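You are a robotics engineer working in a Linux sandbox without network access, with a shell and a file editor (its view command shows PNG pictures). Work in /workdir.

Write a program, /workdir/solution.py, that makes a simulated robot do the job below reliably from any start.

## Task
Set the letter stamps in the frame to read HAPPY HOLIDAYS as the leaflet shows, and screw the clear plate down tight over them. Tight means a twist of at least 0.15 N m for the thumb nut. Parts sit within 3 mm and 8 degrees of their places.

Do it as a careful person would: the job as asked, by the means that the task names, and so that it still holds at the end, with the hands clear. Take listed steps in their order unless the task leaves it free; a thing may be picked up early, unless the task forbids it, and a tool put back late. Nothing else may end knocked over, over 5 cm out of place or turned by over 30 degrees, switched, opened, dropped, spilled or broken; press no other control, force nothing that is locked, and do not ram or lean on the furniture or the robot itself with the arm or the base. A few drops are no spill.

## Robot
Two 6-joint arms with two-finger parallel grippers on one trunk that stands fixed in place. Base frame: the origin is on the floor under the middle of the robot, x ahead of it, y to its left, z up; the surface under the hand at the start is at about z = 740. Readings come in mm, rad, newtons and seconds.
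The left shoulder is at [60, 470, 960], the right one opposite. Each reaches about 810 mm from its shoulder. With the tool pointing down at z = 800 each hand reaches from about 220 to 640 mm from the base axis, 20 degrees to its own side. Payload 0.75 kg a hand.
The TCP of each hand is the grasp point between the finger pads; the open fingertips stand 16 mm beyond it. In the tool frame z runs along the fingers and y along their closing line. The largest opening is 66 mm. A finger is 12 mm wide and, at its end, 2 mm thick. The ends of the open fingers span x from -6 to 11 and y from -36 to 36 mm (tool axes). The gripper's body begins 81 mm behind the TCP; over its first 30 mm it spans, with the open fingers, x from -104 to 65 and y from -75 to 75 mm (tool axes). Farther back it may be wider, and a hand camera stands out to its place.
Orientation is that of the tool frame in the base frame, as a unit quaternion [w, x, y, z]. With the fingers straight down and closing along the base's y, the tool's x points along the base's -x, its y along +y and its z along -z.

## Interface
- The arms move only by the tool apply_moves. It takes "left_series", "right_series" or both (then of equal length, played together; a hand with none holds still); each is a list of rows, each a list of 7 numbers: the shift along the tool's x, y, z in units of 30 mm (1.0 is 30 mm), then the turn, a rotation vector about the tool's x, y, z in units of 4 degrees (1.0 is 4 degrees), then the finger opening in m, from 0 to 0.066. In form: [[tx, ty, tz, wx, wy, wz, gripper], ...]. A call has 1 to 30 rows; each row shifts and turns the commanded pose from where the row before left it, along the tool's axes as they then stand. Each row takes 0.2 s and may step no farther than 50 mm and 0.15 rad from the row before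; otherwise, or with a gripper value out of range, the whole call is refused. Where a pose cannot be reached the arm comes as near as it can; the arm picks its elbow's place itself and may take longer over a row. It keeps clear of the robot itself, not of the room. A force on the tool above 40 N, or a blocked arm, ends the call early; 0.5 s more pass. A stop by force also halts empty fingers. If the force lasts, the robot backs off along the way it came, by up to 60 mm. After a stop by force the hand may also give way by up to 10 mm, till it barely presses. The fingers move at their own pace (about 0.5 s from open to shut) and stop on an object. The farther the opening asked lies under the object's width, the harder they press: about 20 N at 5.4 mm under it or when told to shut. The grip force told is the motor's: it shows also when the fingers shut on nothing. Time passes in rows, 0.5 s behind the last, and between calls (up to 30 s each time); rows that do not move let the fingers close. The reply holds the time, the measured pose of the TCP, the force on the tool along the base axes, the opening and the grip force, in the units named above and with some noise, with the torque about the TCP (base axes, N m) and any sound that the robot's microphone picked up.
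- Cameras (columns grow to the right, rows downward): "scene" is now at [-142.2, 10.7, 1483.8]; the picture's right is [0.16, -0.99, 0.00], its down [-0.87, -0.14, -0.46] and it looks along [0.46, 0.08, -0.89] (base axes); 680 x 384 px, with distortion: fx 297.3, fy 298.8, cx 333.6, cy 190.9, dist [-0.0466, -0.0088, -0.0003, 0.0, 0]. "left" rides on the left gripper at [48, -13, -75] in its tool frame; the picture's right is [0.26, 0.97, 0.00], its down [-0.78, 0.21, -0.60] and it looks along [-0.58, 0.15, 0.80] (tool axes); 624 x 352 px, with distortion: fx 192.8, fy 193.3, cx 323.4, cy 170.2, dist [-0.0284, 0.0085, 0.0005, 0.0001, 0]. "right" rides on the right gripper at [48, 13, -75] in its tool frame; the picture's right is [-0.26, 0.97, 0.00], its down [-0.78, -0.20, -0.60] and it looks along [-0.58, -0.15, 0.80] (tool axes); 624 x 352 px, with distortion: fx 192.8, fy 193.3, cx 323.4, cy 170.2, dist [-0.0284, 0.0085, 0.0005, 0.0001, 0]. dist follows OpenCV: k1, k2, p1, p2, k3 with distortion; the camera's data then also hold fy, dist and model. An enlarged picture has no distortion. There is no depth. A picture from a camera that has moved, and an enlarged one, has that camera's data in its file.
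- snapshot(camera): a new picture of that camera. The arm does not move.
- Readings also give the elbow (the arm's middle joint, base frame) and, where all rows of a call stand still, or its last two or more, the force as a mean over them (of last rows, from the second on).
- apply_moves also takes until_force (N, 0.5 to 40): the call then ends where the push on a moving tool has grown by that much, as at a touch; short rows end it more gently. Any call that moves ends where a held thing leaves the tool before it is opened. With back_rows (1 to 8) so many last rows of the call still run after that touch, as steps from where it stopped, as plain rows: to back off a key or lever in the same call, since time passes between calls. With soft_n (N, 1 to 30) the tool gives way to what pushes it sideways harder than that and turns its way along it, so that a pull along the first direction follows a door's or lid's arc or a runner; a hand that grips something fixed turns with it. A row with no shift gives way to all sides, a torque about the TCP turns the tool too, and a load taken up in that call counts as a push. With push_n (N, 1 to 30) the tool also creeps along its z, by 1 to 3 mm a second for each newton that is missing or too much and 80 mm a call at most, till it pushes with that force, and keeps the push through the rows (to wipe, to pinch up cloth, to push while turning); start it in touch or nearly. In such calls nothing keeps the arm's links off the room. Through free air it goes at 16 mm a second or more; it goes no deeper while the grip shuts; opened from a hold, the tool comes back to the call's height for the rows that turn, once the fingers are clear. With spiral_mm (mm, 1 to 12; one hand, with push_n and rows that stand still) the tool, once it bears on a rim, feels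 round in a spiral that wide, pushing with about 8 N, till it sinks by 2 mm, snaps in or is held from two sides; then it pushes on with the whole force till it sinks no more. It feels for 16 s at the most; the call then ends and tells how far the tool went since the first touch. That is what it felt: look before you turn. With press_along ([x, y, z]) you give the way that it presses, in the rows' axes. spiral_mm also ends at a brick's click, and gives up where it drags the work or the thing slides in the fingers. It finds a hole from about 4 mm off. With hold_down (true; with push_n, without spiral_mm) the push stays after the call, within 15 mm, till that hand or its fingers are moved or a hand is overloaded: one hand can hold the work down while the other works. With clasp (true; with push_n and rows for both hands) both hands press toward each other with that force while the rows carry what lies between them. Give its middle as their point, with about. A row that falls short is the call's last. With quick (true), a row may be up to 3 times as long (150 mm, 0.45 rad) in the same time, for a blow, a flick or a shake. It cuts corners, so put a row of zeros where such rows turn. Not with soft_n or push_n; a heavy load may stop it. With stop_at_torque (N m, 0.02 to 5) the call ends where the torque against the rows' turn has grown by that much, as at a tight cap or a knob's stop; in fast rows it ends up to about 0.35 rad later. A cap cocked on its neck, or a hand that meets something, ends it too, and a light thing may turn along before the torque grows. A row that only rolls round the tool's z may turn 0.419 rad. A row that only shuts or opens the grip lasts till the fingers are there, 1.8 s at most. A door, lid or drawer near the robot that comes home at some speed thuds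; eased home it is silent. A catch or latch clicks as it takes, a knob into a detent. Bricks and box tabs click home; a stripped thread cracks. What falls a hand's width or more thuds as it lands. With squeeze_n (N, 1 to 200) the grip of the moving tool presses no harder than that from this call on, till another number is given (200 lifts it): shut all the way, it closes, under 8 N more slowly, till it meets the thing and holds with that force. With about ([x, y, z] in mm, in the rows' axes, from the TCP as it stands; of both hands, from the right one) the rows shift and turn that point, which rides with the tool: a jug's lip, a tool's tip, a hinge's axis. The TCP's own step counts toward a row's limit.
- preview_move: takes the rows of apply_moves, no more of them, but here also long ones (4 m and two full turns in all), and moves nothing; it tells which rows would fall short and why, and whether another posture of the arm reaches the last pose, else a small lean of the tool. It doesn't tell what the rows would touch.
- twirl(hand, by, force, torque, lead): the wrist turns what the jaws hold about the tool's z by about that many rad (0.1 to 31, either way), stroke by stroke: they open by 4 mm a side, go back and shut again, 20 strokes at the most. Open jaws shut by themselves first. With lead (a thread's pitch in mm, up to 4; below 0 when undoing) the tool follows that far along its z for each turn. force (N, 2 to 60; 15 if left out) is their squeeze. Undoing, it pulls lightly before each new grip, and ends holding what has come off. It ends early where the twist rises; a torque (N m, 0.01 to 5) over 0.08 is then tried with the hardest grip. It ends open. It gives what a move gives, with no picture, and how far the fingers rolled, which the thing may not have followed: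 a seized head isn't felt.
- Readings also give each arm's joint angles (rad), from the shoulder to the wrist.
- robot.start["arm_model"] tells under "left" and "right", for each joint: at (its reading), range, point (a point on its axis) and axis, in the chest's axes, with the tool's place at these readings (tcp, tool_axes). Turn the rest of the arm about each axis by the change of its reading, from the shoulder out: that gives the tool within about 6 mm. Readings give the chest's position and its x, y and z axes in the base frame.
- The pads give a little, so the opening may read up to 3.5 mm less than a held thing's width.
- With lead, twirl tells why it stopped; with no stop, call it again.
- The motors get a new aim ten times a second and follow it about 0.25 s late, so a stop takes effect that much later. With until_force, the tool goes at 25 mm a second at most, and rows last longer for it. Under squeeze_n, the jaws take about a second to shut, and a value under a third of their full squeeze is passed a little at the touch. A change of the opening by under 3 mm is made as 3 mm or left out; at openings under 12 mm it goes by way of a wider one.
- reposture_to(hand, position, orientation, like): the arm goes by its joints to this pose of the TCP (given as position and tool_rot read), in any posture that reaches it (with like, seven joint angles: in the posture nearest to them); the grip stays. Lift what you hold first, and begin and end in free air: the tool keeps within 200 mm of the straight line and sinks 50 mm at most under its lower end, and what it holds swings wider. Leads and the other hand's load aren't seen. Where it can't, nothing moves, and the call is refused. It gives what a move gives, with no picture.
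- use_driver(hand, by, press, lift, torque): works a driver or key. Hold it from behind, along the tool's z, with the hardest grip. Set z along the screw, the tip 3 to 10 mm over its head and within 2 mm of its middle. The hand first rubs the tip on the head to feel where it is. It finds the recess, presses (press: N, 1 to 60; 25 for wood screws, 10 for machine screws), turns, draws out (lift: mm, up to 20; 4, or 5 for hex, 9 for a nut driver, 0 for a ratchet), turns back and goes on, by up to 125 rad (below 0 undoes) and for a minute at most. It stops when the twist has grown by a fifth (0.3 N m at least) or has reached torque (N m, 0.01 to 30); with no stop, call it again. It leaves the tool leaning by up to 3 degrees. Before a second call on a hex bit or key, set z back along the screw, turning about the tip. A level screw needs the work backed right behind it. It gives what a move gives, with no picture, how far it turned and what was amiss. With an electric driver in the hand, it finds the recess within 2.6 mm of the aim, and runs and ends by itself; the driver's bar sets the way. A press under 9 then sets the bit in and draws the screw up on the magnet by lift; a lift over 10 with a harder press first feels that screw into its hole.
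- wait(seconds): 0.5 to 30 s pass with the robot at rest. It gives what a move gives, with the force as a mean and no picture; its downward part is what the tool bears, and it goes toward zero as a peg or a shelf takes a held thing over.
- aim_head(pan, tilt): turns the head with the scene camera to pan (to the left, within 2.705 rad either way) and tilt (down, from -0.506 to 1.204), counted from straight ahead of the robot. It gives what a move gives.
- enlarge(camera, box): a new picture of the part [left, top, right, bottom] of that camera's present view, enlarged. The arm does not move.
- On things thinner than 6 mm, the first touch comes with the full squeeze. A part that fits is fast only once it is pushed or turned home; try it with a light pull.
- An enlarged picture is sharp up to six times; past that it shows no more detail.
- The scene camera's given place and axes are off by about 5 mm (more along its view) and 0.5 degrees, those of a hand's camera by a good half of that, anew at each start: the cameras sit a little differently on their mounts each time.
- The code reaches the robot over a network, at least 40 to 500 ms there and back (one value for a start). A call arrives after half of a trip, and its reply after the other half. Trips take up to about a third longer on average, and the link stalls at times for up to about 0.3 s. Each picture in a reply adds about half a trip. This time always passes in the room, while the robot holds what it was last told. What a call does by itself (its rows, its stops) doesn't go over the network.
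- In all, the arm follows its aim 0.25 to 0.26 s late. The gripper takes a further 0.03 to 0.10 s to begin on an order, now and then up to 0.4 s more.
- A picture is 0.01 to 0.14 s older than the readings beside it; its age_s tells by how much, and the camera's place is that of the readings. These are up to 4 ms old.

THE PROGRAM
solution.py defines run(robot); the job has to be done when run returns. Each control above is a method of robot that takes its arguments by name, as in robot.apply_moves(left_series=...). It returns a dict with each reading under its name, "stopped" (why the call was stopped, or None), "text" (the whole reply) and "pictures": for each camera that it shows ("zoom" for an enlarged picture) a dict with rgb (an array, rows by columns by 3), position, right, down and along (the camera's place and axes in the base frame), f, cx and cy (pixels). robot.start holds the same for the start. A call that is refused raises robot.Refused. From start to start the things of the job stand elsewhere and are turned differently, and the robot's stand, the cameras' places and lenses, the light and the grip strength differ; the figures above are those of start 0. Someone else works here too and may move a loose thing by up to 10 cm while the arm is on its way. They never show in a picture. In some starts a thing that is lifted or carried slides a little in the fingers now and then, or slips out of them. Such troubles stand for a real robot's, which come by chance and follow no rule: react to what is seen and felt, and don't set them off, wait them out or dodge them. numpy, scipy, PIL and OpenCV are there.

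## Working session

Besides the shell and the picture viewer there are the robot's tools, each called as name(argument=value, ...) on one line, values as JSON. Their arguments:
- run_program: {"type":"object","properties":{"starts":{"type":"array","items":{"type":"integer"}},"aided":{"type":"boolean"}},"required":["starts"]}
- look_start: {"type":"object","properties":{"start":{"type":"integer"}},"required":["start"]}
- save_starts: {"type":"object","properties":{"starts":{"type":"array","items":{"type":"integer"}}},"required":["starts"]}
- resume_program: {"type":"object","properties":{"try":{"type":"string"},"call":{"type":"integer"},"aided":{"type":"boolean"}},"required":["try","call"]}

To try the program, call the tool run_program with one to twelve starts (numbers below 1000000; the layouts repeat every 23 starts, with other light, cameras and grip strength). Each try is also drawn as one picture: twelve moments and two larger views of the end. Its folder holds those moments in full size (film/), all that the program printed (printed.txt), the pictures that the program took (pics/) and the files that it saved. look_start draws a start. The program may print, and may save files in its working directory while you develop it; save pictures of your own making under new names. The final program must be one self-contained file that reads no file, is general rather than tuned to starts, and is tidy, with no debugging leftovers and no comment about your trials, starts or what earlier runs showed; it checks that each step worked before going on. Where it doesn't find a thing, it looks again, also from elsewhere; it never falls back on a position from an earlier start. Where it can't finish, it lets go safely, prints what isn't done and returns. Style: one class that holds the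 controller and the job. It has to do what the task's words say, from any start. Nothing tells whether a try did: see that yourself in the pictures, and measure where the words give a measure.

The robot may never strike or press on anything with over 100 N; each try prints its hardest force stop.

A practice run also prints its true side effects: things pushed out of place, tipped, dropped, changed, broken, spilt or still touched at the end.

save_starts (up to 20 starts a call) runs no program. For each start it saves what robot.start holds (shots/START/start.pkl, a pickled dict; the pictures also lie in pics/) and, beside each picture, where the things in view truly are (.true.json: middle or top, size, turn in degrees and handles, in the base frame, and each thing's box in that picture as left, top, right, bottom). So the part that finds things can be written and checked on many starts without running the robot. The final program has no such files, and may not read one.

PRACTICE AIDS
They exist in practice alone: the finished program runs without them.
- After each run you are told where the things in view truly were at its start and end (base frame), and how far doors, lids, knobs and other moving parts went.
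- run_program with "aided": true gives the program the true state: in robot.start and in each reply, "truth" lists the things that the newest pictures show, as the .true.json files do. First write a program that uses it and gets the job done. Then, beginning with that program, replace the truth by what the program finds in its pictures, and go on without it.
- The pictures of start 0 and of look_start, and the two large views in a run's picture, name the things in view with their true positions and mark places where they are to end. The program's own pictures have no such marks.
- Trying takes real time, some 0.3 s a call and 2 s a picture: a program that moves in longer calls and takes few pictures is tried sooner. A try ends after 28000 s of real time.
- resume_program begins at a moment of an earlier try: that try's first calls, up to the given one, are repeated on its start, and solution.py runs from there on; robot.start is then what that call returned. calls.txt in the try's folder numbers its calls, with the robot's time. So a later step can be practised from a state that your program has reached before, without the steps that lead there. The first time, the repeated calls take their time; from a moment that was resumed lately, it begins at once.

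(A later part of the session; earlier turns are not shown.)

```bash
cd /workdir && wc -l dev/src/*.py && cat dev/src/00_head.py dev/src/10_class.py
```

```text
  175 dev/src/00_head.py
  294 dev/src/10_class.py
   89 dev/src/20_models.py
  248 dev/src/30_vision.py
  307 dev/src/40_survey.py
  152 dev/src/50_plan.py
  316 dev/src/60_handle.py
   69 dev/src/70_job.py
 1650 total
"""Set letter stamps to HAPPY HOLIDAYS in their frame and screw the clear plate down over them.

Lengths are in mm and angles in rad; a pose is a 4 x 4 matrix in the base frame.
"""
from contextlib import suppress
from types import SimpleNamespace as Bag

import cv2
import numpy as np
from numpy.linalg import inv, norm
from scipy.optimize import least_squares
from scipy.spatial import ConvexHull
from scipy.spatial.transform import Rotation

DEG = np.pi / 180
# The table: its top, how far it surely reaches to each side, and its far end.
TABLE, TABLE_SIDE, TABLE_END = 740.0, 590.0, 900.0

# Head colour (log red/green, log yellow/blue, brightness against the table), ink (1 white, -1 black)
# and outline (tenths of a mm) of each letter.
LETTERS = {
    "H": ((-0.40, 0.11, 0.5), 1, "-46,54 -46,-54 -23,-54 -23,-8 23,-8 23,-54 46,-54 46,54 23,54 23,11 -23,11 -23,54"),
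    "A": ((1.00, 0.42, 0.5), 1, "-13,54 -52,-54 -29,-54 -20,-27 20,-27 29,-54 52,-54 13,54 | 0,36 15,-9 -15,-9"),
    "P": ((0.40, 0.07, 0.8), -1, "-43,54 -43,-54 -21,-54 -21,-16 15,-15 29,-9 38,0 43,12 43,27 38,40 26,50 10,54"
                                 " | -21,36 3,37 16,33 22,22 19,8 7,1 -21,1"),
    "Y": ((0.36, 0.42, 0.45), 1, "-48,54 -11,-10 -11,-54 11,-54 11,-10 48,54 25,54 0,9 -25,54"),
    "O": ((0.58, 0.75, 0.7), 1, "0,55 24,51 42,38 51,20 54,0 51,-20 42,-38 24,-51 0,-55 -24,-51 -42,-38 -51,-20 -54,0"
                                " -51,20 -42,38 -24,51 | 0,37 17,32 27,21 31,0 27,-21 17,-32 0,-37 -17,-32 -27,-21"
                                " -31,0 -27,21 -17,32"),
    "L": ((0.34, -0.30, 0.7), 1, "-40,54 -40,-54 40,-54 40,-36 -17,-36 -17,54"),
    "I": ((0.24, 0.98, 0.8), -1, "-11,54 -11,-54 11,-54 11,54"),
    "D": ((-0.17, -0.42, 0.6), 1, "-47,54 -47,-54 4,-54 30,-44 42,-28 48,-4 45,20 37,36 24,47 5,54"
                                  " | -25,36 -3,36 16,27 25,6 23,-15 14,-29 -3,-36 -25,-36"),
    "S": ((-0.37, -0.14, 0.8), -1, "-22,51 -36,42 -41,23 -34,5 18,-12 24,-23 16,-36 -6,-38 -19,-34 -25,-23 -45,-26"
                                   " -35,-45 -16,-53 10,-54 30,-49 42,-37 45,-20 35,0 -14,15 -21,27 -1,39 15,35 21,26"
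                                   " 42,29 32,47 4,55"),
}
POCKETS = [(letter, (i - (len(word) - 1) / 2) * 21.0, y)
           for word, y in (("HAPPY", 20.0), ("HOLIDAYS", -20.0)) for i, letter in enumerate(word)]
STUDS = (-100.0, 100.0)

# Joints from the waist to the wrist's roll: the range that is used, and how far their readings are off as a rule.
JOINT_LOW = np.array([-2.0, -2.9, 0.24, -1.7, 0.16, -2.95])
JOINT_HIGH = np.array([2.0, -0.175, 2.8, 1.7, 2.1, 2.95])
JOINT_ERROR = np.array([0.9, 0.4, 0.5, 2.5, 1.5, 2.0]) * DEG
FOLDED = np.array([0.1, -1.7, 1.9, 0.0, 1.37, 0.0])

# How far a command has to lead each joint, and how sure that is before it is learnt. The rows are for sag and for
# friction, and for the growth of each with the load.
DRAG = np.array([[0, -24, -7, 0, 0, 0], [3, 21, 8, 3.5, 4, 3.5], [0, -25, -8, 10, -6, 0], [0, 18, 4, 0, 0, 0]]) / 1000
DRAG_DOUBT = np.array([[1, 5, 5, 2, 2, 1], [1, 4, 3, 2, 2, 1], [0, 8, 8, 4, 4, 0], [0, 8, 5, 0, 0, 0]]) / 1000

# How far a fitted pose may stray from its guess, as shifts and turns in the base axes.
LEVEL = np.array([10, 10, 0.3, 0.001, 0.001, 0.2])
FLAT = np.array([10, 10, 4, 0.004, 0.004, 0.2])
RESTING = np.array([10, 10, 5, 0.05, 0.05, 0.2])
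FREE = np.array([10, 10, 10, 0.1, 0.1, 0.2])

# The map of heights: its corner, its cell, the robot's stand, and the room beside the table, which the hands keep out of.
MAP_CORNER, MAP_CELL, MAP_SHAPE = np.array([0.0, -900.0]), 1.5, (700, 1200)
STAND_FRONT, STAND_TOP = 190.0, 845.0
ROOM_START, ROOM_SIDE, ROOM_TOP = 470.0, 635.0, 1300.0

# Where the frame is worked on, in reach of both hands from straight above, and where parts are set down on their way.
WORK_PLACE = np.array([340.0, 45.0])
STOP_PLACES = np.array([(250, 0), (420, 70), (420, 0), (340, 260), (340, -200)])
ASIDE_PLACES = np.array([(300, 330), (300, -280)])
SEEK_PLACES = np.array([(x, y) for x in (320, 580) for y in (-420, -140, 140, 420)])
HOVER = 35.0
STEEPEST = 56 * DEG
REGRASP_COST = 5.0

# The height of a nut that is run down on the plate, the twist in N m that makes it tight, and the wrist's own friction.
NUT_HOME = 786.7
TIGHT, WRIST_FRICTION = 0.15, 0.06


def shift(x=0.0, y=0.0, z=0.0):
    x, y, z = np.broadcast_arrays(x, y, z)
    pose = np.tile(np.eye(4), x.shape + (1, 1))
    pose[..., 0, 3], pose[..., 1, 3], pose[..., 2, 3] = x, y, z
    return pose


def turn(axis, angle):
    i, j = {"x": (1, 2), "y": (2, 0), "z": (0, 1)}[axis]
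    pose = np.tile(np.eye(4), np.shape(angle) + (1, 1))
    pose[..., i, i] = pose[..., j, j] = np.cos(angle)
    pose[..., j, i], pose[..., i, j] = np.sin(angle), -np.sin(angle)
    return pose


def from_vector(vector):
    """The pose of a shift and a rotation vector."""
    pose = shift(*vector[:3])
    pose[:3, :3] = Rotation.from_rotvec(vector[3:]).as_matrix()
    return pose


def to_vector(pose):
    shifts = pose[..., :3, 3]
    return np.concatenate([shifts, Rotation.from_matrix(pose[..., :3, :3].reshape(-1, 3, 3)).as_rotvec().reshape(shifts.shape)], -1)


def apply(pose, points):
    return np.asarray(points, float) @ np.swapaxes(pose[..., :3, :3], -1, -2) + pose[..., None, :3, 3]


def heading(pose):
    return np.arctan2(pose[..., 1, 0], pose[..., 0, 0])


def apart(a, b):
    """The distance and the angle between two poses."""
    vector = to_vector(inv(a) @ b)
    return norm(vector[..., :3], axis=-1), norm(vector[..., 3:], axis=-1)


def wrap(angle, period=2 * np.pi):
    return (angle + period / 2) % period - period / 2


def ring(radius, z, x=0.0, corners=16):
    angles = np.arange(corners) * 2 * np.pi / corners
    return np.c_[x + radius * np.cos(angles), radius * np.sin(angles), np.full(corners, z)]


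def oblong(length, width, z, x=0.0, y=0.0, cut=0.0):
    corners = [(1, 1), (-1, 1), (-1, -1), (1, -1)]
    cuts = [[(0, cut), (cut, 0)][::a * b] if cut else [(0, 0)] for a, b in corners]
    return np.array([(x + a * (length / 2 - u), y + b * (width / 2 - v), z)
                     for (a, b), pairs in zip(corners, cuts) for u, v in pairs])


def solid(*rings, crease=0.5):
    """A convex body. Edges flatter than the crease (a cosine) show only on its silhouette."""
    points = np.vstack(rings)
    hull = ConvexHull(points)
    normals = hull.equations[:, :3]
    edges = [(*points[np.delete(hull.simplices[i], k)], normals[i], normals[j], normals[i] @ normals[j] < crease)
             for i, neighbours in enumerate(hull.neighbors) for k, j in enumerate(neighbours)
             if i < j and normals[i] @ normals[j] < 0.9999]
    triangles = points[hull.simplices]
    areas = norm(np.cross(triangles[:, 1] - triangles[:, 0], triangles[:, 2] - triangles[:, 0]), axis=1)
    mixes = np.array([(4, 1, 1), (1, 4, 1), (1, 1, 4), (3, 3, 1), (3, 1, 3), (1, 3, 3)])
    skin = (mixes / mixes.sum(1, keepdims=True) @ triangles[areas > 0.2 * areas.max()]).reshape(-1, 3)
    return Bag(points=points, planes=np.unique(hull.equations.round(5), axis=0), edges=edges, skin=skin)


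def block(length, width, low, high, x=0.0, y=0.0, cut=0.0, bevel=0.0):
    levels = [(low, bevel), (low + bevel, 0), (high - bevel, 0), (high, bevel)] if bevel else [(low, 0), (high, 0)]
    return solid(*[oblong(length - 2 * inset, width - 2 * inset, z, x, y, cut) for z, inset in levels])


def shape(solids, marks, spacing, **traits):
    """Bodies and the outlines marked on them, with all their edges sampled for matching against pictures."""
    edges = [edge for body in solids for edge in body.edges]
    for mark in marks:
        normal = np.cross(mark - mark.mean(0), np.roll(mark, -1, 0) - mark.mean(0)).sum(0)
        normal *= np.sign(normal[2]) / norm(normal)
        edges += [(a, b, normal, normal, True) for a, b in zip(mark, np.roll(mark, -1, 0))]
    samples = []
    for a, b, left, right, sharp in edges:
        length = norm(b - a)
        count = int(length / spacing + 0.6)
        samples += [(a + (b - a) * (k + 0.7) / (count + 0.4), (b - a) / length, left, right, sharp)
                    for k in range(count)]
    points, tangents, left, right, sharp = map(np.array, zip(*samples))
    bulk = traits.pop("bulk", solids + traits.pop("clear", []))
    corners = np.vstack([body.points for body in bulk])
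    return Bag(solids=solids, bulk=bulk, corners=corners, radius=norm(corners, axis=1).max(), points=points,
               tangents=tangents, left=left, right=right, sharp=sharp,
               **{"colour": None, "glyph": None, "ends": None, **traits})


class StampSetter:
    """The controller of both arms, and the job."""

    def __init__(self, robot):
        self.robot = robot
        self.reply = robot.start
        self.arms = [self.make_arm("left", 1), self.make_arm("right", -1)]
        self.frame, self.rack, self.tray, self.leaflet, self.plate = map(self.make_thing, (
            self.frame_model(), self.rack_model(), self.tray_model(), self.leaflet_model(), self.plate_model()))
        self.stamps = [self.make_thing(self.stamp_model(letter)) for letter, _, _ in POCKETS]
        self.nuts = [self.make_thing(model) for model in [self.nut_model()] * len(STUDS)]
        self.parts = [self.plate] + self.stamps + self.nuts
        self.fixtures = [self.frame, self.rack, self.tray, self.leaflet]
        self.things = self.fixtures + self.parts
        self.head = self.head_error = np.eye(4)
        self.twists, self.bumps, self.sticks = {}, 0, 0

    @staticmethod
    def make_thing(model):
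        """pose is None while the thing is lost, last its pose before that; seat is its pose in the frame once it is set.

        misses counts the close looks in a row that did not find it; votes tell for each quarter turn how its letter reads.
        """
        return Bag(model=model, pose=None, seat=None, last=None, misses=0, votes=np.zeros(4))

    @staticmethod
    def lose(thing):
        if thing.pose is not None:
            thing.last, thing.pose, thing.seat = thing.pose, None, None

    def make_arm(self, name, side):
        start = self.robot.start
        chain = start["arm_model"][name]
        shoulder, elbow, wrist = (np.array(chain["point"][i]) for i in (1, 3, 5))
        arm = Bag(name=name, side=side, shoulder=shift(*shoulder + start["chest position"]), offsets=np.zeros(6),
                  links=(norm(elbow - shoulder), norm(wrist - elbow), norm(chain["tcp"] - wrist)),
                  drag=DRAG, doubt=np.diag(DRAG_DOUBT.ravel() ** 2), gap=66.0, held=None, grip=None, parked=False,
                  cast=None)
        arm.joints = arm.command = self.inverse(arm, self.reading(arm))
        arm.mount = arm.told_mount = inv(self.reading(arm)) @ self.camera_pose(start["pictures"][name])
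        return arm

    @staticmethod
    def check(condition, trouble):
        if not condition:
            raise RuntimeError(trouble)

    # ---------------------------------------------------------------- the arms

    def reading(self, arm):
        pose = shift(*self.reply[arm.name + "_position"])
        pose[:3, :3] = Rotation.from_quat(np.roll(self.reply[arm.name + "_tool_rot"], -1)).as_matrix()
        return pose

    @staticmethod
    def forward(arm, joints):
        waist, lift, elbow, twist, pitch, roll = np.moveaxis(joints, -1, 0)
        upper, fore, hand = arm.links
        return (arm.shoulder @ turn("z", waist) @ turn("y", lift) @ shift(upper) @ turn("y", elbow) @ shift(fore)
                @ turn("x", twist) @ turn("y", pitch) @ turn("x", roll) @ shift(hand) @ turn("y", np.pi / 2))

    @staticmethod
    def inverse(arm, pose, straightest=0.0):
        """The joints for a tool pose, elbow up. Out of reach, the tool keeps its height and its axes and falls short."""
        upper, fore, hand = arm.links
        pose = inv(arm.shoulder) @ pose @ turn("y", -np.pi / 2)
        x, y, z = np.moveaxis(pose[..., :3, 3] - hand * pose[..., :3, 0], -1, 0)
        elbow = np.arccos(np.clip((x * x + y * y + z * z - upper ** 2 - fore ** 2) / (2 * upper * fore), -1, np.cos(straightest)))
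        along, across = upper + fore * np.cos(elbow), fore * np.sin(elbow)
        waist, lift = np.arctan2(y, x), -np.arcsin(np.clip(z / np.hypot(along, across), -1, 1)) - np.arctan2(across, along)
        rest = turn("y", -lift - elbow) @ turn("z", -waist) @ pose
        return np.stack([waist, lift, elbow, np.arctan2(rest[..., 1, 0], -rest[..., 2, 0]),
                         np.arccos(np.clip(rest[..., 0, 0], -1, 1)), np.arctan2(rest[..., 0, 1], rest[..., 0, 2])], -1)

    def tool(self, arm, joints=None):
        """Where the tool truly is, at the present joint readings or at others."""
        return self.forward(arm, (arm.joints if joints is None else joints) + arm.offsets)

    def solve(self, arm, pose):
        """The joint readings that truly bring the tool to a pose."""
        return self.inverse(arm, pose, JOINT_LOW[2] - 0.055 + arm.offsets[2]) - arm.offsets

    @staticmethod
    def within(joints, grace=0.0):
        return ((joints > JOINT_LOW - grace) & (joints < JOINT_HIGH + grace)).all(-1)

    def take_reply(self, reply):
        self.reply = reply
        for arm in self.arms:
            arm.joints = self.inverse(arm, self.reading(arm))
            if arm.held and self.gap(arm) < arm.held.model.width - 6:
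                self.lose(arm.held)
                arm.held = None
            elif arm.held:
                arm.held.pose = self.tool(arm) @ arm.grip

    def gap(self, arm):
        return self.reply[arm.name + "_finger_gap"]

    @staticmethod
    def drag_terms(joints, ways):
        """What the rows of an arm's drag count for in these postures, with the joints sliding these ways."""
        _, lift, elbow, twist, pitch, _ = np.moveaxis(joints, -1, 0)
        fore = np.cos(lift + elbow)
        hand = fore * np.cos(pitch) - np.sin(lift + elbow) * np.sin(pitch) * np.cos(twist)
        loads = np.stack([0 * lift, 0.61 * np.cos(lift) + 0.6 * fore + 0.18 * hand - 1, fore + 0.3 * hand - 0.9,
                          fore * np.sin(twist) * np.sin(pitch), hand, 0 * lift], -1)
        return np.stack(np.broadcast_arrays(1, ways, loads, ways * loads), -2)

    def lead(self, arm, joints, ways=0):
        """The commands that slide the joints these ways to a posture, or hold them there."""
        return joints + (arm.drag * self.drag_terms(joints, ways)).sum(-2)

    def slopes(self, arm):
        """How the fingertips shift and turn, in the base axes, for a turn of each joint."""
        tools = self.tool(arm, arm.joints + 1e-4 * np.eye(7, 6, -1))
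        return np.c_[(tools[1:] - tools[0])[:, :3] @ [0, 0, 25, 1], to_vector(tools[1:] @ inv(tools[0]))[:, 3:]].T / 1e-4

    def learn_drag(self, arm, goal, ways):
        """A Kalman step on where a move through free air has ended. A wild miss counts for little."""
        slopes = self.slopes(arm)
        miss = slopes @ (goal - arm.joints)
        effect = slopes @ np.hstack([np.diag(row) for row in self.drag_terms(goal, ways)])
        idle = slopes * (1 - abs(ways)) * DRAG[1] / 2
        noise = np.diag(np.array([0.7, 0.7, 1.2, 0.004, 0.004, 0.004]) ** 2) + idle @ idle.T
        spread = effect @ arm.doubt @ effect.T
        wild = max(1, miss @ inv(spread + noise) @ miss / 10)
        gain = arm.doubt @ effect.T @ inv(spread + noise * wild ** 2)
        arm.drag = arm.drag + (gain @ miss).reshape(4, 6)
        arm.doubt = arm.doubt - gain @ effect @ arm.doubt + np.diag(DRAG_DOUBT.ravel() ** 2) / 400

    def anchor(self, arm):
        """Make the robot's commanded pose, which strays as rows add up, a known one that holds the arm where it is."""
        command = self.lead(arm, arm.joints)
        pose = self.forward(arm, command)
        with suppress(self.robot.Refused):
            self.take_reply(self.robot.reposture_to(
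                hand=arm.name, position=pose[:3, 3].tolist(), like=list(self.reply[arm.name + "_joint angles"]),
                orientation=np.roll(Rotation.from_matrix(pose[:3, :3]).as_quat(), 1).tolist()))
            arm.command = command

    def send(self, arm, commands):
        """Play joint commands as rows."""
        path = [arm.command]
        for a, b in zip([arm.command, *commands], commands):
            distance, angle = apart(self.forward(arm, a), self.forward(arm, b))
            path += list(np.linspace(a, b, int(max(distance / 42, angle / 0.13, abs(b - a).max() / 0.13)) + 2)[1:])
        poses = self.forward(arm, np.array(path))
        steps = to_vector(inv(poses[:-1]) @ poses[1:]) / np.repeat([30, 4 * DEG], 3)
        rows = np.c_[steps, np.full(len(steps), arm.gap / 1000)].tolist()
        arm.parked, held = False, arm.held
        for first in range(0, len(rows), 30):
            self.take_reply(self.robot.apply_moves(**{arm.name + "_series": rows[first:first + 30]}))
            stopped = self.reply["stopped"]
            arm.command = arm.joints if stopped else path[min(first + 30, len(rows))]
            trouble = "it slipped out of the fingers" if arm.held is not held else stopped
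            self.bumps += bool(stopped) and "left the tool" not in stopped
            if trouble:
                self.anchor(arm)
            self.check(not trouble, trouble)

    def drive(self, arm, path, free=True):
        """Follow joint waypoints, leading each joint by its drag. A move through free air teaches the drag."""
        path = np.clip(np.atleast_2d(path), JOINT_LOW - 0.06, JOINT_HIGH + [0.06, 0.015, 0.06, 0.06, 0.06, 0.06])
        ways = np.clip(np.diff([arm.joints, *path], axis=0) / [0.0006, 0.001, 0.0015, 0.0015, 0.0015, 0.0015], -1, 1)
        leading = self.lead(arm, path, ways)
        self.send(arm, [*leading, leading[-1], self.lead(arm, path[-1])])
        if free:
            self.learn_drag(arm, path[-1], ways[-1])

    def glide(self, arm, pose, step=8.0, free=True):
        """Take the tool straight to a pose, in steps of this length."""
        here = self.tool(arm)
        change = to_vector(inv(here) @ pose)
        count = int(max(norm(change[:3]) / step, norm(change[3:]) / (step / 100))) + 1
        poses = np.array([here @ from_vector(change * k / count) for k in range(1, count + 1)])
        path = np.unwrap([arm.joints, *self.solve(arm, poses)], axis=0)[1:]
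        self.check(self.within(path, 0.3).all(), "the wrist does not turn so far")
        self.drive(arm, path, free)

    def settle(self, arm, pose, across, twist=0.8 * DEG):
        """Correct the tool in free air, with the least turn of the joints, till it stands at a pose or nearly."""
        tolerance = np.array([across, across, 2.5 * across, 0.9 * DEG, 0.9 * DEG, twist])
        for tries in range(5):
            tool = self.tool(arm)
            miss = np.r_[(pose - tool)[:3] @ [0, 0, 25, 1], to_vector(pose @ inv(tool))[3:]] / tolerance
            if max(norm(miss[:3]), norm(miss[3:])) < 1 + 0.15 * tries:
                break
            slopes = self.slopes(arm) / tolerance[:, None]
            self.drive(arm, arm.joints + np.linalg.solve(slopes.T @ slopes + np.eye(6) / 0.02 ** 2, slopes.T @ miss))

    def roll(self, arm, angle, step, **limit):
        """Turn the wrist alone, in rows of this angle. True if the limit has stopped it; the arm then has to be anchored."""
        count = int(abs(angle) / step) + 1
        rows = [[0, 0, 0, 0, 0, angle / count / (4 * DEG), arm.gap / 1000]] * count
        arm.command = arm.command + [0, 0, 0, 0, 0, angle]
        for first in range(0, count, 30):
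            self.take_reply(self.robot.apply_moves(**{arm.name + "_series": rows[first:first + 30]}, **limit))
            if self.reply["stopped"]:
                return True
        return False

    def twist(self, arm):
        """The torque with which the wrist turns forward what it holds."""
        return -self.reading(arm)[:3, 2] @ self.reply[arm.name + "_wrist_torque"] - WRIST_FRICTION

    def set_gap(self, arm, gap):
        """Open or shut the fingers. Returns the gap that they reach."""
        arm.gap = gap
        self.send(arm, [arm.command])
        return self.gap(arm)

    def travel(self, arm, pose):
        """Go to a pose over everything in the way, with the other arm out of the way."""
        for other in self.arms:
            if other is not arm:
                self.park(other)
        self.swing(arm, pose)
        self.anchor(arm)

    def swing(self, arm, pose):
        """Go to a pose by the joints. The arm stays folded while it points past the side of the table."""
        stations = [arm.joints, self.solve(arm, pose)]
        outward = [joints[0] * arm.side > 0.7 for joints in stations]
        if outward[0] != outward[1]:
            stations.insert(1, FOLDED * [arm.side, 1, 1, 1, 1, 0] + np.mean(stations, 0) * [0, 0, 0, 0, 0, 1])
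        counts = (abs(np.diff(stations, axis=0)) / [0.06, 0.06, 0.08, 0.1, 0.1, 0.11]).max(1).astype(int) + 2
        poses = self.tool(arm, np.vstack([stations[0], *(np.linspace(a, b, count)[1:]
                                                         for a, b, count in zip(stations, stations[1:], counts))]))
        ground = self.ground(arm.held)
        room = self.headroom(ground.wide, poses, self.hand_points(arm.gap))
        if arm.held:
            room = np.minimum(room, self.headroom(ground.wide, poses @ arm.grip, arm.held.model.corners))
        distance, angle = apart(poses[0], pose)
        rise = 18 + 16 * min(angle, 1.2) - room.min()
        if rise > 4 and (distance > 15 or angle > 15 * DEG):
            slope = shift(z=np.linspace(0, min(rise, 150), int(min(rise, 150) / 15) + 2)[:, None])
            poses = np.vstack([slope[1:, 0] @ poses[0], slope[-1] @ poses[1:], slope[-2::-1, 0] @ pose])
        else:
            poses = poses[1:]
        self.drive(arm, self.solve(arm, poses))

    def park(self, arm):
        """Take the hand aside, out of the head camera's view and out of the other arm's way."""
        if not arm.parked:
            pose = shift(150, 700 * arm.side, 1030) @ turn("z", arm.side * np.pi / 4) @ turn("y", np.pi)
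            self.swing(arm, pose)
            arm.parked = True

    # ---------------------------------------------------------------- room to move in

    @staticmethod
    def cells(points):
        return np.clip(np.round((points[..., :2] - MAP_CORNER) / MAP_CELL).astype(int), 0, np.array(MAP_SHAPE) - 1)

    def heights(self, things):
        """A map of how high these things, the robot's stand and the furniture around the table rise."""
        heights = np.full(MAP_SHAPE, TABLE, np.float32)
        (front, right), (side, left), (end, _) = self.cells(np.array([(STAND_FRONT, -ROOM_SIDE), (ROOM_START, ROOM_SIDE), (TABLE_END, 0)]))
        heights[:front] = STAND_TOP
        heights[side:, :right] = heights[side:, left:] = heights[end:] = ROOM_TOP
        bodies = [apply(thing.pose, body.points) for thing in things if thing.pose is not None for body in thing.model.bulk]
        for points in sorted(bodies, key=lambda points: points[:, 2].max()):
            cv2.fillConvexPoly(heights, cv2.convexHull(np.int32(self.cells(points)[:, ::-1])), points[:, 2].max())
        return heights

    def ground(self, but=None):
        """The heights of all things but one and what is set in it, grown by a tight and by a wide margin."""
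        heights = self.heights([thing for thing in self.things
                                if thing is not but and (but is not self.frame or thing.seat is None)])
        return Bag(heights=heights, tight=cv2.dilate(heights, np.ones((3, 3))),
                   wide=cv2.dilate(heights, cv2.getStructuringElement(cv2.MORPH_ELLIPSE, (13, 13))))

    def headroom(self, heights, poses, points):
        """For each pose, how far the lowest of these points on it stays above a map of heights."""
        world = apply(poses, points)
        cells = self.cells(world)
        return (world[..., 2] - heights[cells[..., 0], cells[..., 1]]).min(-1)

    @staticmethod
    def finger_points(gap):
        back = np.array([0, 3, 6, 10, 15, 22, 30, 40, 52, 66, 82])[:, None, None]
        tips = np.array([(-1.6, 1.6, 16.5), (3.2, 1.6, 16.7), (8.1, 1.6, 16.9), (-1.6, 0, 16.5), (8.1, 0, 16.9)])
        slopes = np.array([(-0.37, 0.44, -1), (-0.1, 0.44, -1), (0.19, 0.44, -1), (-0.37, 0.1, -1), (0.19, 0.1, -1)])
        points = (tips + back * slopes).reshape(-1, 3) + np.multiply.outer(gap, [[0, 0.5, 0]])
        return np.concatenate([points, points * [1, -1, 1]], -2)

    @staticmethod
    def body_points():
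        return np.array([(x, y, z) for x in np.linspace(-104, 65, 9) for y in np.linspace(-75, 75, 9)
                         for z in (-81, -111, -150) if z == -81 or x in (-104, 65)])

    def hand_points(self, gap):
        return np.vstack([self.finger_points(gap), self.body_points()])
```

```bash
cd /workdir && cat dev/src/20_models.py dev/src/30_vision.py
```

```text
    # ---------------------------------------------------------------- what the things look like
    # grain: finest detail worth matching; halo: margin it hides around itself; rests: how it can lie on a level top;
    # period: turn after which it looks the same; sides: pose and width of each way to close on it; width: the least of those;
    # places: where it may go in the frame; play: how far it may seem off there sideways, in height, in tilt and in turn;
    # descent: the height over its place that it is lined up at, and those that it is then lowered to.

    @staticmethod
    def stamp_model(letter):
        colour, ink, outline = LETTERS[letter]
        marks = [np.array([[*map(float, point.split(",")), 70] for point in part.split()]) / 10
                 for part in outline.split("|")]
        glyph = np.zeros((280, 280), np.uint8)
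        cv2.fillPoly(glyph, [np.int32(mark[:, :2] * 20 + 140) for mark in marks], 1)
        glyph = cv2.resize(cv2.GaussianBlur(ink * glyph.astype(float), (0, 0), 5), (40, 40), interpolation=cv2.INTER_AREA)
        solids = [block(17.6, 17.6, -7.5, 7, bevel=0.5, cut=0.4),
                  solid(oblong(14, 14, -7), oblong(14, 14, -19), oblong(12, 12, -21)), block(11, 11, -23, -21)]
        quarters = turn("z", np.arange(4) * np.pi / 2)
        rests = [shift(z=23), shift(z=7) @ turn("x", np.pi), *(shift(z=9) @ turn("y", np.pi / 2) @ quarters)]
        sides = [(turn("z", k * np.pi / 4), 24.7 if k % 2 else 18.0) for k in range(8)]
        sides += [(shift(z=-8) @ turn("x", way * np.pi / 2), 30.0) for way in (-1, 1)]
        return shape(solids, marks, 1.3, name=f"stamp {letter}", grain=0.7, halo=1.0, colour=colour, glyph=glyph,
                     rests=rests, period=np.pi if letter in "IO" else 2 * np.pi, width=18.0,
                     sides=sides,
                     places=[(x, y, 7) for wanted, x, y in POCKETS if wanted == letter], play=(2, 3.5, 6 * DEG, 6 * DEG),
                     descent=(19, 8, -1.5))

    @staticmethod
    def nut_model():
        wheel = solid(*[ring(radius, z, corners=12) for radius, z in ((12.5, -4.7), (12.8, -4.4), (12.8, 3.8), (11.8, 4.8))],
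                      crease=0.8)
        flats = (np.arange(12) + 0.5) * np.pi / 6
        rests = [shift(z=9.2), shift(z=4.8) @ turn("x", np.pi), shift(z=12.4) @ turn("y", np.pi / 2) @ turn("z", flats[0])]
        collar = [solid(ring(8, -9), ring(8, -4.7)), solid(ring(4.2, -9), ring(4.2, -8.7))]
        hole = ring(3.3, 4.8, corners=12)
        ends = shape([], [hole], 0.7, grain=0.7, bulk=[wheel]), shape(collar, [], 1.0, grain=0.7)
        return shape([wheel, *collar], [hole], 1.4, ends=ends,
                     name="thumb nut", grain=0.7, halo=1.0, colour=(0.28, 0.88, 0.7), rests=rests, period=np.pi / 6,
                     sides=[(turn("z", flat), 24.7) for flat in flats], width=24.7, places=[(x, 0, 32) for x in STUDS],
                     play=(3, 6, 8 * DEG, 16 * DEG), descent=(11, 5, 0))

    @staticmethod
    def plate_model():
        marks = [oblong(226, 66, -13, cut=3.5)] + [ring(4.1, -13, x, corners=10) for x in STUDS]
        return shape([block(89, 15.6, -13, 9, bevel=1.5, cut=1.5)], marks, 3.0, name="clear plate", grain=1.2, halo=1.0,
                     clear=[block(226, 66, -18, -13)], colour=(0.42, 0.38, 0.4), rests=[shift(z=18)], period=np.pi,
                     sides=[(turn("z", way), 16.0) for way in (0, np.pi)], width=16.0, places=[(0, 0, 32)],
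                     play=(2.5, 3.5, 2.5 * DEG, 3 * DEG), descent=(19, 8, -1.5))

    @staticmethod
    def frame_model(filled=()):
        heads = [block(17.6, 17.6, -0.5, 14, x, y, bevel=0.5, cut=0.4) for x, y in filled]
        posts = [solid(ring(radius, low, x), ring(radius, high, x))
                 for x in STUDS for radius, low, high in ((8, 0, 14), (3, 14, 30.5))]
        pockets = [oblong(14.8, 14.8, 0, x, y) for _, x, y in POCKETS]
        return shape([block(230, 90, -12, 0, cut=3.5)] + posts + heads, pockets, 3.0, name="frame", grain=1.2, halo=0.0,
                     rests=[shift(z=17.5)], period=2 * np.pi)

    @staticmethod
    def rack_model():
        holes = [oblong(15, 15, 0, x, y) for x in (-72, -24, 24, 72) for y in (-50, 0, 50)]
        return shape([block(196, 156, -16.5, 0), block(200.5, 162, -23, -16.5)], holes, 5.0, name="rack", grain=2.0, halo=0.0,
                     rests=[shift(z=25)], period=np.pi)

    @staticmethod
    def tray_model():
        rails = [block(10, 90, 0, 11.5, x, 33) for x in (-65, 65)]
        pegs = [block(5, 5, 0, 8, x, -55) for x in (0, 60)]
        return shape([block(220, 160, -7, 0), block(31, 31, 0, 16, -57, -54)] + rails + pegs,
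                     [oblong(15, 15, 16, -57, -54)], 5.0, name="tray", grain=2.0, halo=0.0, rests=[shift(z=8)],
                     period=2 * np.pi)

    @staticmethod
    def leaflet_model():
        lean = turn("x", 60 * DEG)
        strips = [solid(apply(lean, block(424, 20, -3, 0, y=y).points), crease=-1) for y in range(10, 300, 20)]
        panels = [apply(lean, oblong(100, 125, 0, x, 69)) for x in (-150, -50, 50, 150)]
        return shape([solid(apply(lean, block(424, 297, -3, 0, y=148.5).points))], panels, 6.0, name="leaflet", grain=2.5,
                     halo=0.0, bulk=strips, rests=[shift(z=2)], period=2 * np.pi)

    @staticmethod
    def finger_model(gap):
        """Both fingers in the tool frame, at this opening."""
        fingers = []
        for side in (-1, 1):
            tips = np.array([(-1.5, -0.12, 16.35), (8.15, 0.08, 16.9), (-1.5, 1.43, 16.35), (8.15, 1.63, 16.9)])
            slopes = np.array([(-0.373, 0.103, -1), (0.183, 0.103, -1), (-0.373, 0.439, -1), (0.193, 0.439, -1)])
            fingers.append(solid((np.vstack([tips, tips + 65 * slopes]) + [0, gap / 2, 0]) * [1, side, 1]))
        return shape(fingers, [], 1.2, grain=0.7, halo=1.0)

    # ---------------------------------------------------------------- pictures

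    @staticmethod
    def camera_pose(picture):
        pose = shift(*picture["position"])
        pose[:3, :3] = Rotation.from_matrix(np.array([picture[axis] for axis in ("right", "down", "along")]).T).as_matrix()
        return pose

    def zoom(self, camera, pose, points):
        """An enlarged picture that takes in these points, from a camera at this pose."""
        lens = self.robot.start["pictures"][camera]
        size = np.array(lens["rgb"].shape[1::-1])
        local = apply(inv(pose), points)
        rays = np.clip(local[:, :2] / np.maximum(local[:, 2:], 10), -1.8, 1.8)
        rays *= 1 + lens.get("dist", [0])[0] * (rays ** 2).sum(1, keepdims=True)
        pixels = np.clip(rays * lens["f"] + [lens["cx"], lens["cy"]], 0, size)
        half = size * np.clip((np.ptp(pixels, axis=0) / size).max(), 1 / 6, 1) / 2
        middle = np.clip((pixels.min(0) + pixels.max(0)) / 2, half, size - half)
        box = np.round(np.r_[middle - half, middle + half]).astype(int).tolist()
        return self.robot.enlarge(camera=camera, box=box)["pictures"]["zoom"]

    def hand_view(self, arm, points, margin):
        """What a hand's camera sees of these points and so far around them."""
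        spread = (points[:, None] + margin * np.vstack([np.eye(3), -np.eye(3)])).reshape(-1, 3)
        picture = self.zoom(arm.name, self.tool(arm) @ arm.mount, spread)
        arm.joints = self.inverse(arm, self.camera_pose(picture) @ inv(arm.told_mount))
        if arm.held:
            arm.held.pose = self.tool(arm) @ arm.grip
        view = self.view_of(picture, self.tool(arm) @ arm.mount)
        view.fingers = [Bag(model=self.finger_model(self.gap(arm)), pose=self.tool(arm))]
        if arm.cast is not None:
            view.white[:2] = arm.cast
        return view

    def overview(self):
        """The whole table in sharp tiles from the head camera, joined into one picture that looks straight down."""
        self.free_hands()
        for arm in self.arms:
            self.park(arm)
        eye = self.head_error @ self.head
        pose = shift(*eye[:3, 3]) @ turn("z", -np.pi / 2) @ turn("x", np.pi)
        picture = {"f": 1.3 * (eye[2, 3] - TABLE), "cx": 1.3 * (720 - eye[1, 3]), "cy": 1.3 * (900 - eye[0, 3])}
        for x, y in [(x, y) for x in (700, 330) for y in (-540, 540, -180, 180)]:
            tile = self.zoom("scene", eye, oblong(370 if x > 500 else 390, 380, TABLE, x + (15 if x > 500 else 20), y))
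            if "rgb" not in picture:
                picture["rgb"] = np.full((930, 1870, 3), np.median(tile["rgb"], (0, 1)), np.uint8)
            lenses = [np.array([[p["f"], 0, p["cx"]], [0, p["f"], p["cy"]], [0, 0, 1]]) for p in (picture, tile)]
            warp = lenses[0] @ (inv(pose) @ self.head_error @ self.camera_pose(tile))[:3, :3] @ inv(lenses[1])
            cv2.warpPerspective(np.ascontiguousarray(tile["rgb"]), warp, (1870, 930), picture["rgb"], cv2.INTER_LINEAR,
                                cv2.BORDER_TRANSPARENT)
        return self.view_of(picture, pose)

    def view_of(self, picture, pose):
        """A picture without distortion, with its camera's pose and the channels that edges are sought in."""
        red, green, blue = cv2.split(np.log(cv2.GaussianBlur(picture["rgb"].astype(np.float32), (0, 0), 0.7) + 25))
        channels = cv2.merge([(red + green + blue) / 3, 1.6 * (red - green), 0.8 * (red + green) - 1.6 * blue])
        tones = self.tones(picture["rgb"][::6, ::6]).reshape(-1, 3)
        pale = tones[(norm(tones[:, :2], axis=1) < 0.25) & (tones[:, 2] > 4.3)]
        white = np.median(pale, 0) if len(pale) > 50 else np.array([0, 0, 5.0])
        return Bag(rgb=picture["rgb"], channels=channels, white=white, pose=pose, fingers=[], f=picture["f"],
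                   centre=np.array([picture["cx"], picture["cy"]]), size=np.array(picture["rgb"].shape[1::-1]))

    @staticmethod
    def tones(rgb):
        red, green, blue = np.moveaxis(np.log(rgb + np.float32(8)), -1, 0)
        return np.stack([red - green, (red + green) / 2 - blue, np.maximum(np.maximum(red, green), blue)], -1)

    def likeness(self, view, rgb, colour):
        """How well pixels agree with a colour, from 0 to 1, allowing for shade and glare."""
        tones, hue = self.tones(rgb) - view.white, np.array(colour[:2])
        depth = tones[..., :2] @ hue / (hue @ hue)
        aside = tones[..., :2] @ [hue[1], -hue[0]] / norm(hue) / (0.06 + 0.13 * norm(hue))
        faded = np.maximum(abs(depth - 1) - 0.3, 0) / 0.25
        shaded = np.maximum(abs(tones[..., 2] - np.log(colour[2])) - 0.55, 0) / 0.4
        return np.exp(-aside ** 2 - faded ** 2 - shaded ** 2)

    @staticmethod
    def project(view, points):
        local = apply(inv(view.pose), points)
        return view.f * local[:, :2] / np.maximum(local[:, 2:], 1.0) + view.centre

    @staticmethod
    def cast(view, pixel, height):
        """Where the ray through a pixel meets a level plane."""
        ray = view.pose[:3, :3] @ np.r_[(pixel - view.centre) / view.f, 1.0]
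        return view.pose[:3, 3] + ray * (height - view.pose[2, 3]) / min(ray[2], -1e-3)

    @staticmethod
    def sample(image, pixels):
        pixels = pixels.astype(np.float32)
        return cv2.remap(image, pixels[..., 0], pixels[..., 1], cv2.INTER_LINEAR, borderMode=cv2.BORDER_REPLICATE)

    @staticmethod
    def screened(points, eye, body, margin):
        """Which points a convex body, grown by the margin, hides from the eye."""
        start = points @ body.planes[:, :3].T + body.planes[:, 3] - margin
        slope = (eye - points) @ body.planes[:, :3].T
        crossing = -start / np.where(abs(slope) < 1e-9, 1e-9, slope)
        enter = np.where(slope < 0, crossing, 0.0).max(1)
        return np.maximum(enter, 0.0) < np.where(slope >= 0, crossing, 1.0).min(1)

    def in_sight(self, view, model, pose, points, others):
        """Which points of a thing lie in the picture, hidden neither by itself nor by the other things."""
        eye = view.pose[:3, 3]
        world = apply(pose, points)
        pixels = self.project(view, world)
        seen = ((pixels > 4) & (pixels < view.size - 5)).all(1)
        for body in model.solids:
            seen &= ~self.screened(points, apply(inv(pose), eye)[0], body, -0.1)
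        for other in others:
            back = inv(other.pose)
            for body in other.model.solids:
                seen &= ~self.screened(apply(back, world), apply(back, eye)[0], body, other.model.halo)
        return seen

    def outline(self, view, model, pose, others):
        """The visible edge samples of a thing: their places on it, their pixels and their normals in the picture."""
        rays = apply(inv(pose), view.pose[:3, 3]) - model.points
        left, right = (rays * model.left).sum(1) > 0, (rays * model.right).sum(1) > 0
        shown = np.flatnonzero((left ^ right) | (left & model.sharp))
        shown = shown[self.in_sight(view, model, pose, model.points[shown], others)]
        points = model.points[shown]
        pixels = self.project(view, apply(pose, points))
        along = self.project(view, apply(pose, points + 0.1 * model.tangents[shown])) - pixels
        return points, pixels, along[:, ::-1] * [1, -1] / (norm(along, axis=1, keepdims=True) + 1e-9)

    def edge_offsets(self, view, pixels, normals, reach):
        """How far along each normal the picture has an edge, and whether it has one within reach."""
        steps = np.arange(-reach - 1.5, reach + 1.6, 0.5)
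        lines = pixels[:, None] + normals[:, None] * steps[:, None]
        side = (normals[:, ::-1] * [1, -1])[:, None]
        profile = sum(self.sample(view.channels, lines + k * side) for k in (-1.5, 0, 1.5)) / 3
        slope, steps = norm(profile[:, 4:] - profile[:, :-4], axis=2), steps[2:-2]
        before, here, after = slope[:, :-2], slope[:, 1:-1], slope[:, 2:]
        merit = np.sqrt(here) * (1 - 0.6 * (steps[1:-1] / reach) ** 2) * ((here >= before) & (here > after))
        best = np.arange(len(pixels)), merit.argmax(1)
        fraction = (before[best] - after[best]) / np.minimum(before[best] - 2 * here[best] + after[best], -1e-9)
        return steps[1:-1][best[1]] + 0.25 * np.clip(fraction, -2, 2), (merit[best] > 0) & (here[best] > 0.035)

    def fit(self, view, model, pose, others, slack):
        """Refine a pose on the edges. Slack is how far it may stray, as shifts and turns in the base axes.

        Returns the pose and the share of its visible edges that the picture bears out.
        """
        prior, support = pose, 0.0
        for reach_mm in np.array([2.5, 1.8, 1.2, 0.8, 0.5, 0.4]) * model.grain:
            points, pixels, normals = self.outline(view, model, pose, others)
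            if len(points) < 12:
                return pose, 0.0
            world = apply(pose, points)
            scale = view.f / apply(inv(view.pose), world)[:, 2]
            reach = max(2.0, reach_mm * np.median(scale))
            misses, found = self.edge_offsets(view, pixels, normals, reach)
            slant = (normals * (pixels - view.centre)).sum(1) / view.f
            push = (np.c_[normals, -slant] * scale[:, None]) @ view.pose[:3, :3].T
            rows, misses = np.c_[push, np.cross(world - pose[:3, 3], push)][found], misses[found]
            strayed = np.r_[pose[:3, 3] - prior[:3, 3], to_vector(pose @ inv(prior))[3:]]
            step = np.zeros(6)
            for width in (0.6, 0.4, 0.3, 0.3):
                weights = 1 / (1 + ((misses - rows @ step) / (width * reach)) ** 2) ** 2 / (0.5 * reach) ** 2
                step = np.linalg.solve(rows.T * weights @ rows + np.diag(slack ** -2),
                                       rows.T * weights @ misses - strayed / slack ** 2)
            pose = shift(*pose[:3, 3]) @ from_vector(step) @ shift(*-pose[:3, 3]) @ pose
            support = np.exp(-((misses - rows @ step) / (0.5 * reach)) ** 2).sum() / len(points)
        return pose, support

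    def search(self, view, model, guesses, radius, others, slack, coarse=1):
        """Slide guessed poses across the picture by up to the radius. Returns each one's best place, the best of all first."""
        outlines = [[part[::coarse] for part in self.outline(view, model, guess, others)] for guess in guesses]
        shown = np.vstack([apply(guess, points) for guess, (points, _, _) in zip(guesses, outlines)])
        if len(shown) == 0:
            return []
        sight, grain = shown.mean(0) - view.pose[:3, 3], model.grain * coarse
        zoom, slide = max(sight @ view.pose[:3, 2], 20) / view.f / grain, int(radius / grain) + 1
        pixels = np.vstack([pixels for _, pixels, _ in outlines]) * zoom
        corner = np.floor(pixels.min(0)) - slide - 2
        size = (np.ceil(pixels.max(0)) - corner + slide + 3).astype(int)
        smooth = cv2.blur(view.channels, (int(0.5 / zoom) * 2 + 1,) * 2) if zoom < 0.5 else view.channels
        patch = cv2.warpAffine(smooth, np.c_[np.eye(2) * zoom, -corner], tuple(size), borderMode=cv2.BORDER_REPLICATE)
        across, down = cv2.Sobel(patch, -1, 1, 0) / 4, cv2.Sobel(patch, -1, 0, 1) / 4
        power = (across ** 2 + down ** 2).sum(2) + 1e-9
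        strength = power / (power + 0.1 ** 2)
        maps = []
        for angle in np.arange(8) * np.pi / 8:
            share = ((across * np.float32(np.cos(angle)) + down * np.float32(np.sin(angle))) ** 2).sum(2) / power
            response = strength * share ** 4
            maps.append((response + cv2.dilate(response, np.ones((3, 3)))) / 2)
        results = []
        for guess, (_, pixels, normals) in zip(guesses, outlines):
            if len(pixels) < 12:
                continue
            bins = np.round(np.arctan2(normals[:, 1], normals[:, 0]) * 8 / np.pi).astype(int) % 8
            merit = np.zeros((2 * slide + 1,) * 2, np.float32)
            for (u, v), k in zip(np.round(pixels * zoom - corner).astype(int), bins):
                merit += maps[k][v - slide:v + slide + 1, u - slide:u + slide + 1]
            v, u = np.unravel_index(merit.argmax(), merit.shape)
            moved = view.pose[:3, :2] @ (np.array([u, v]) - slide) * grain
            ray = sight + moved
            moved -= ray * (moved * ray @ slack[:3] ** -2) / (ray * ray @ slack[:3] ** -2)
            results.append((merit.max() / (len(pixels) + 8), shift(*moved) @ guess))
        return [pose for _, pose in sorted(results, key=lambda result: -result[0])]

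    def read_letter(self, view, model, pose, others):
        """How well the top face matches the letter in each quarter turn, and how much that counts. None if hidden.

        The letter's slopes are fitted along with it, so that a slight shift does not favour one turn over another.
        """
        steps = (np.arange(40) - 19.5) * 0.35
        face = np.stack([*np.meshgrid(steps, steps), np.full((40, 40), 7.0)], -1).reshape(-1, 3)
        eye = apply(inv(pose), view.pose[:3, 3])[0] - [0, 0, 7]
        seen = self.in_sight(view, model, pose, face, others)
        if eye[2] < 0.2 * norm(eye) or seen.mean() < 0.6:
            return None
        shade, matches = self.sample(view.channels, self.project(view, apply(pose, face[seen]))[None])[0, :, 0], []
        for glyph in (np.rot90(model.glyph, -quarter) for quarter in range(4)):
            terms = np.stack([glyph, *np.gradient(glyph), np.ones_like(glyph)], -1).reshape(-1, 4)[seen]
            shares = np.linalg.lstsq(terms, shade, rcond=None)[0]
            matches.append(np.sign(shares[0]) * (terms @ shares).std() / (shade.std() + 1e-6))
        return np.array(matches), min(view.f * eye[2] / (eye @ eye), 5.0) ** 2

    def colour_score(self, view, points, colour):
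        """How well the picture has a colour at these points. From close by, glare and tinted sides do not count against it."""
        rgb = self.sample(view.rgb, self.project(view, points)[None])
        glare, gain = (0.3 * (rgb.max(-1) > 240), 2.5) if view.fingers else (0, 1.6)
        return min(1.0, 0.2 + gain * np.maximum(self.likeness(view, rgb, colour), glare).mean())

    def match(self, view, model, guesses, radius, others, slack, coarse=1):
        """The best sighting near these guesses: its pose, a score from 0 to 1 and what its letter tells."""
        best = Bag(score=0.0)
        poses = self.search(view, model, guesses, radius, others, LEVEL if coarse > 1 else slack, coarse)
        for pose in poses[:3 + len(guesses) // 200]:
            if coarse > 1:
                near = pose @ turn("z", np.linspace(-2, 2, 5) * DEG)
                pose = next(iter(self.search(view, model, near, 8, others, slack)), pose)
            pose, score = self.fit(view, model, pose, others, slack)
            votes = np.zeros(4)
            if model.colour and score > 0:
                skin = model.solids[0].skin
                skin = skin[self.in_sight(view, model, pose, skin, others)]
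                score *= self.colour_score(view, apply(pose, skin), model.colour) if len(skin) else 0.0
            if model.glyph is not None and score > 0:
                matches, weight = self.read_letter(view, model, pose, others) or (np.full(4, 0.6), 0.0)
                score *= min(1.0, 0.4 + 0.75 * matches.max())
                votes = (matches - matches.max()) * weight
            if score > best.score:
                best = Bag(score=score, pose=pose, votes=votes)
        return best
```

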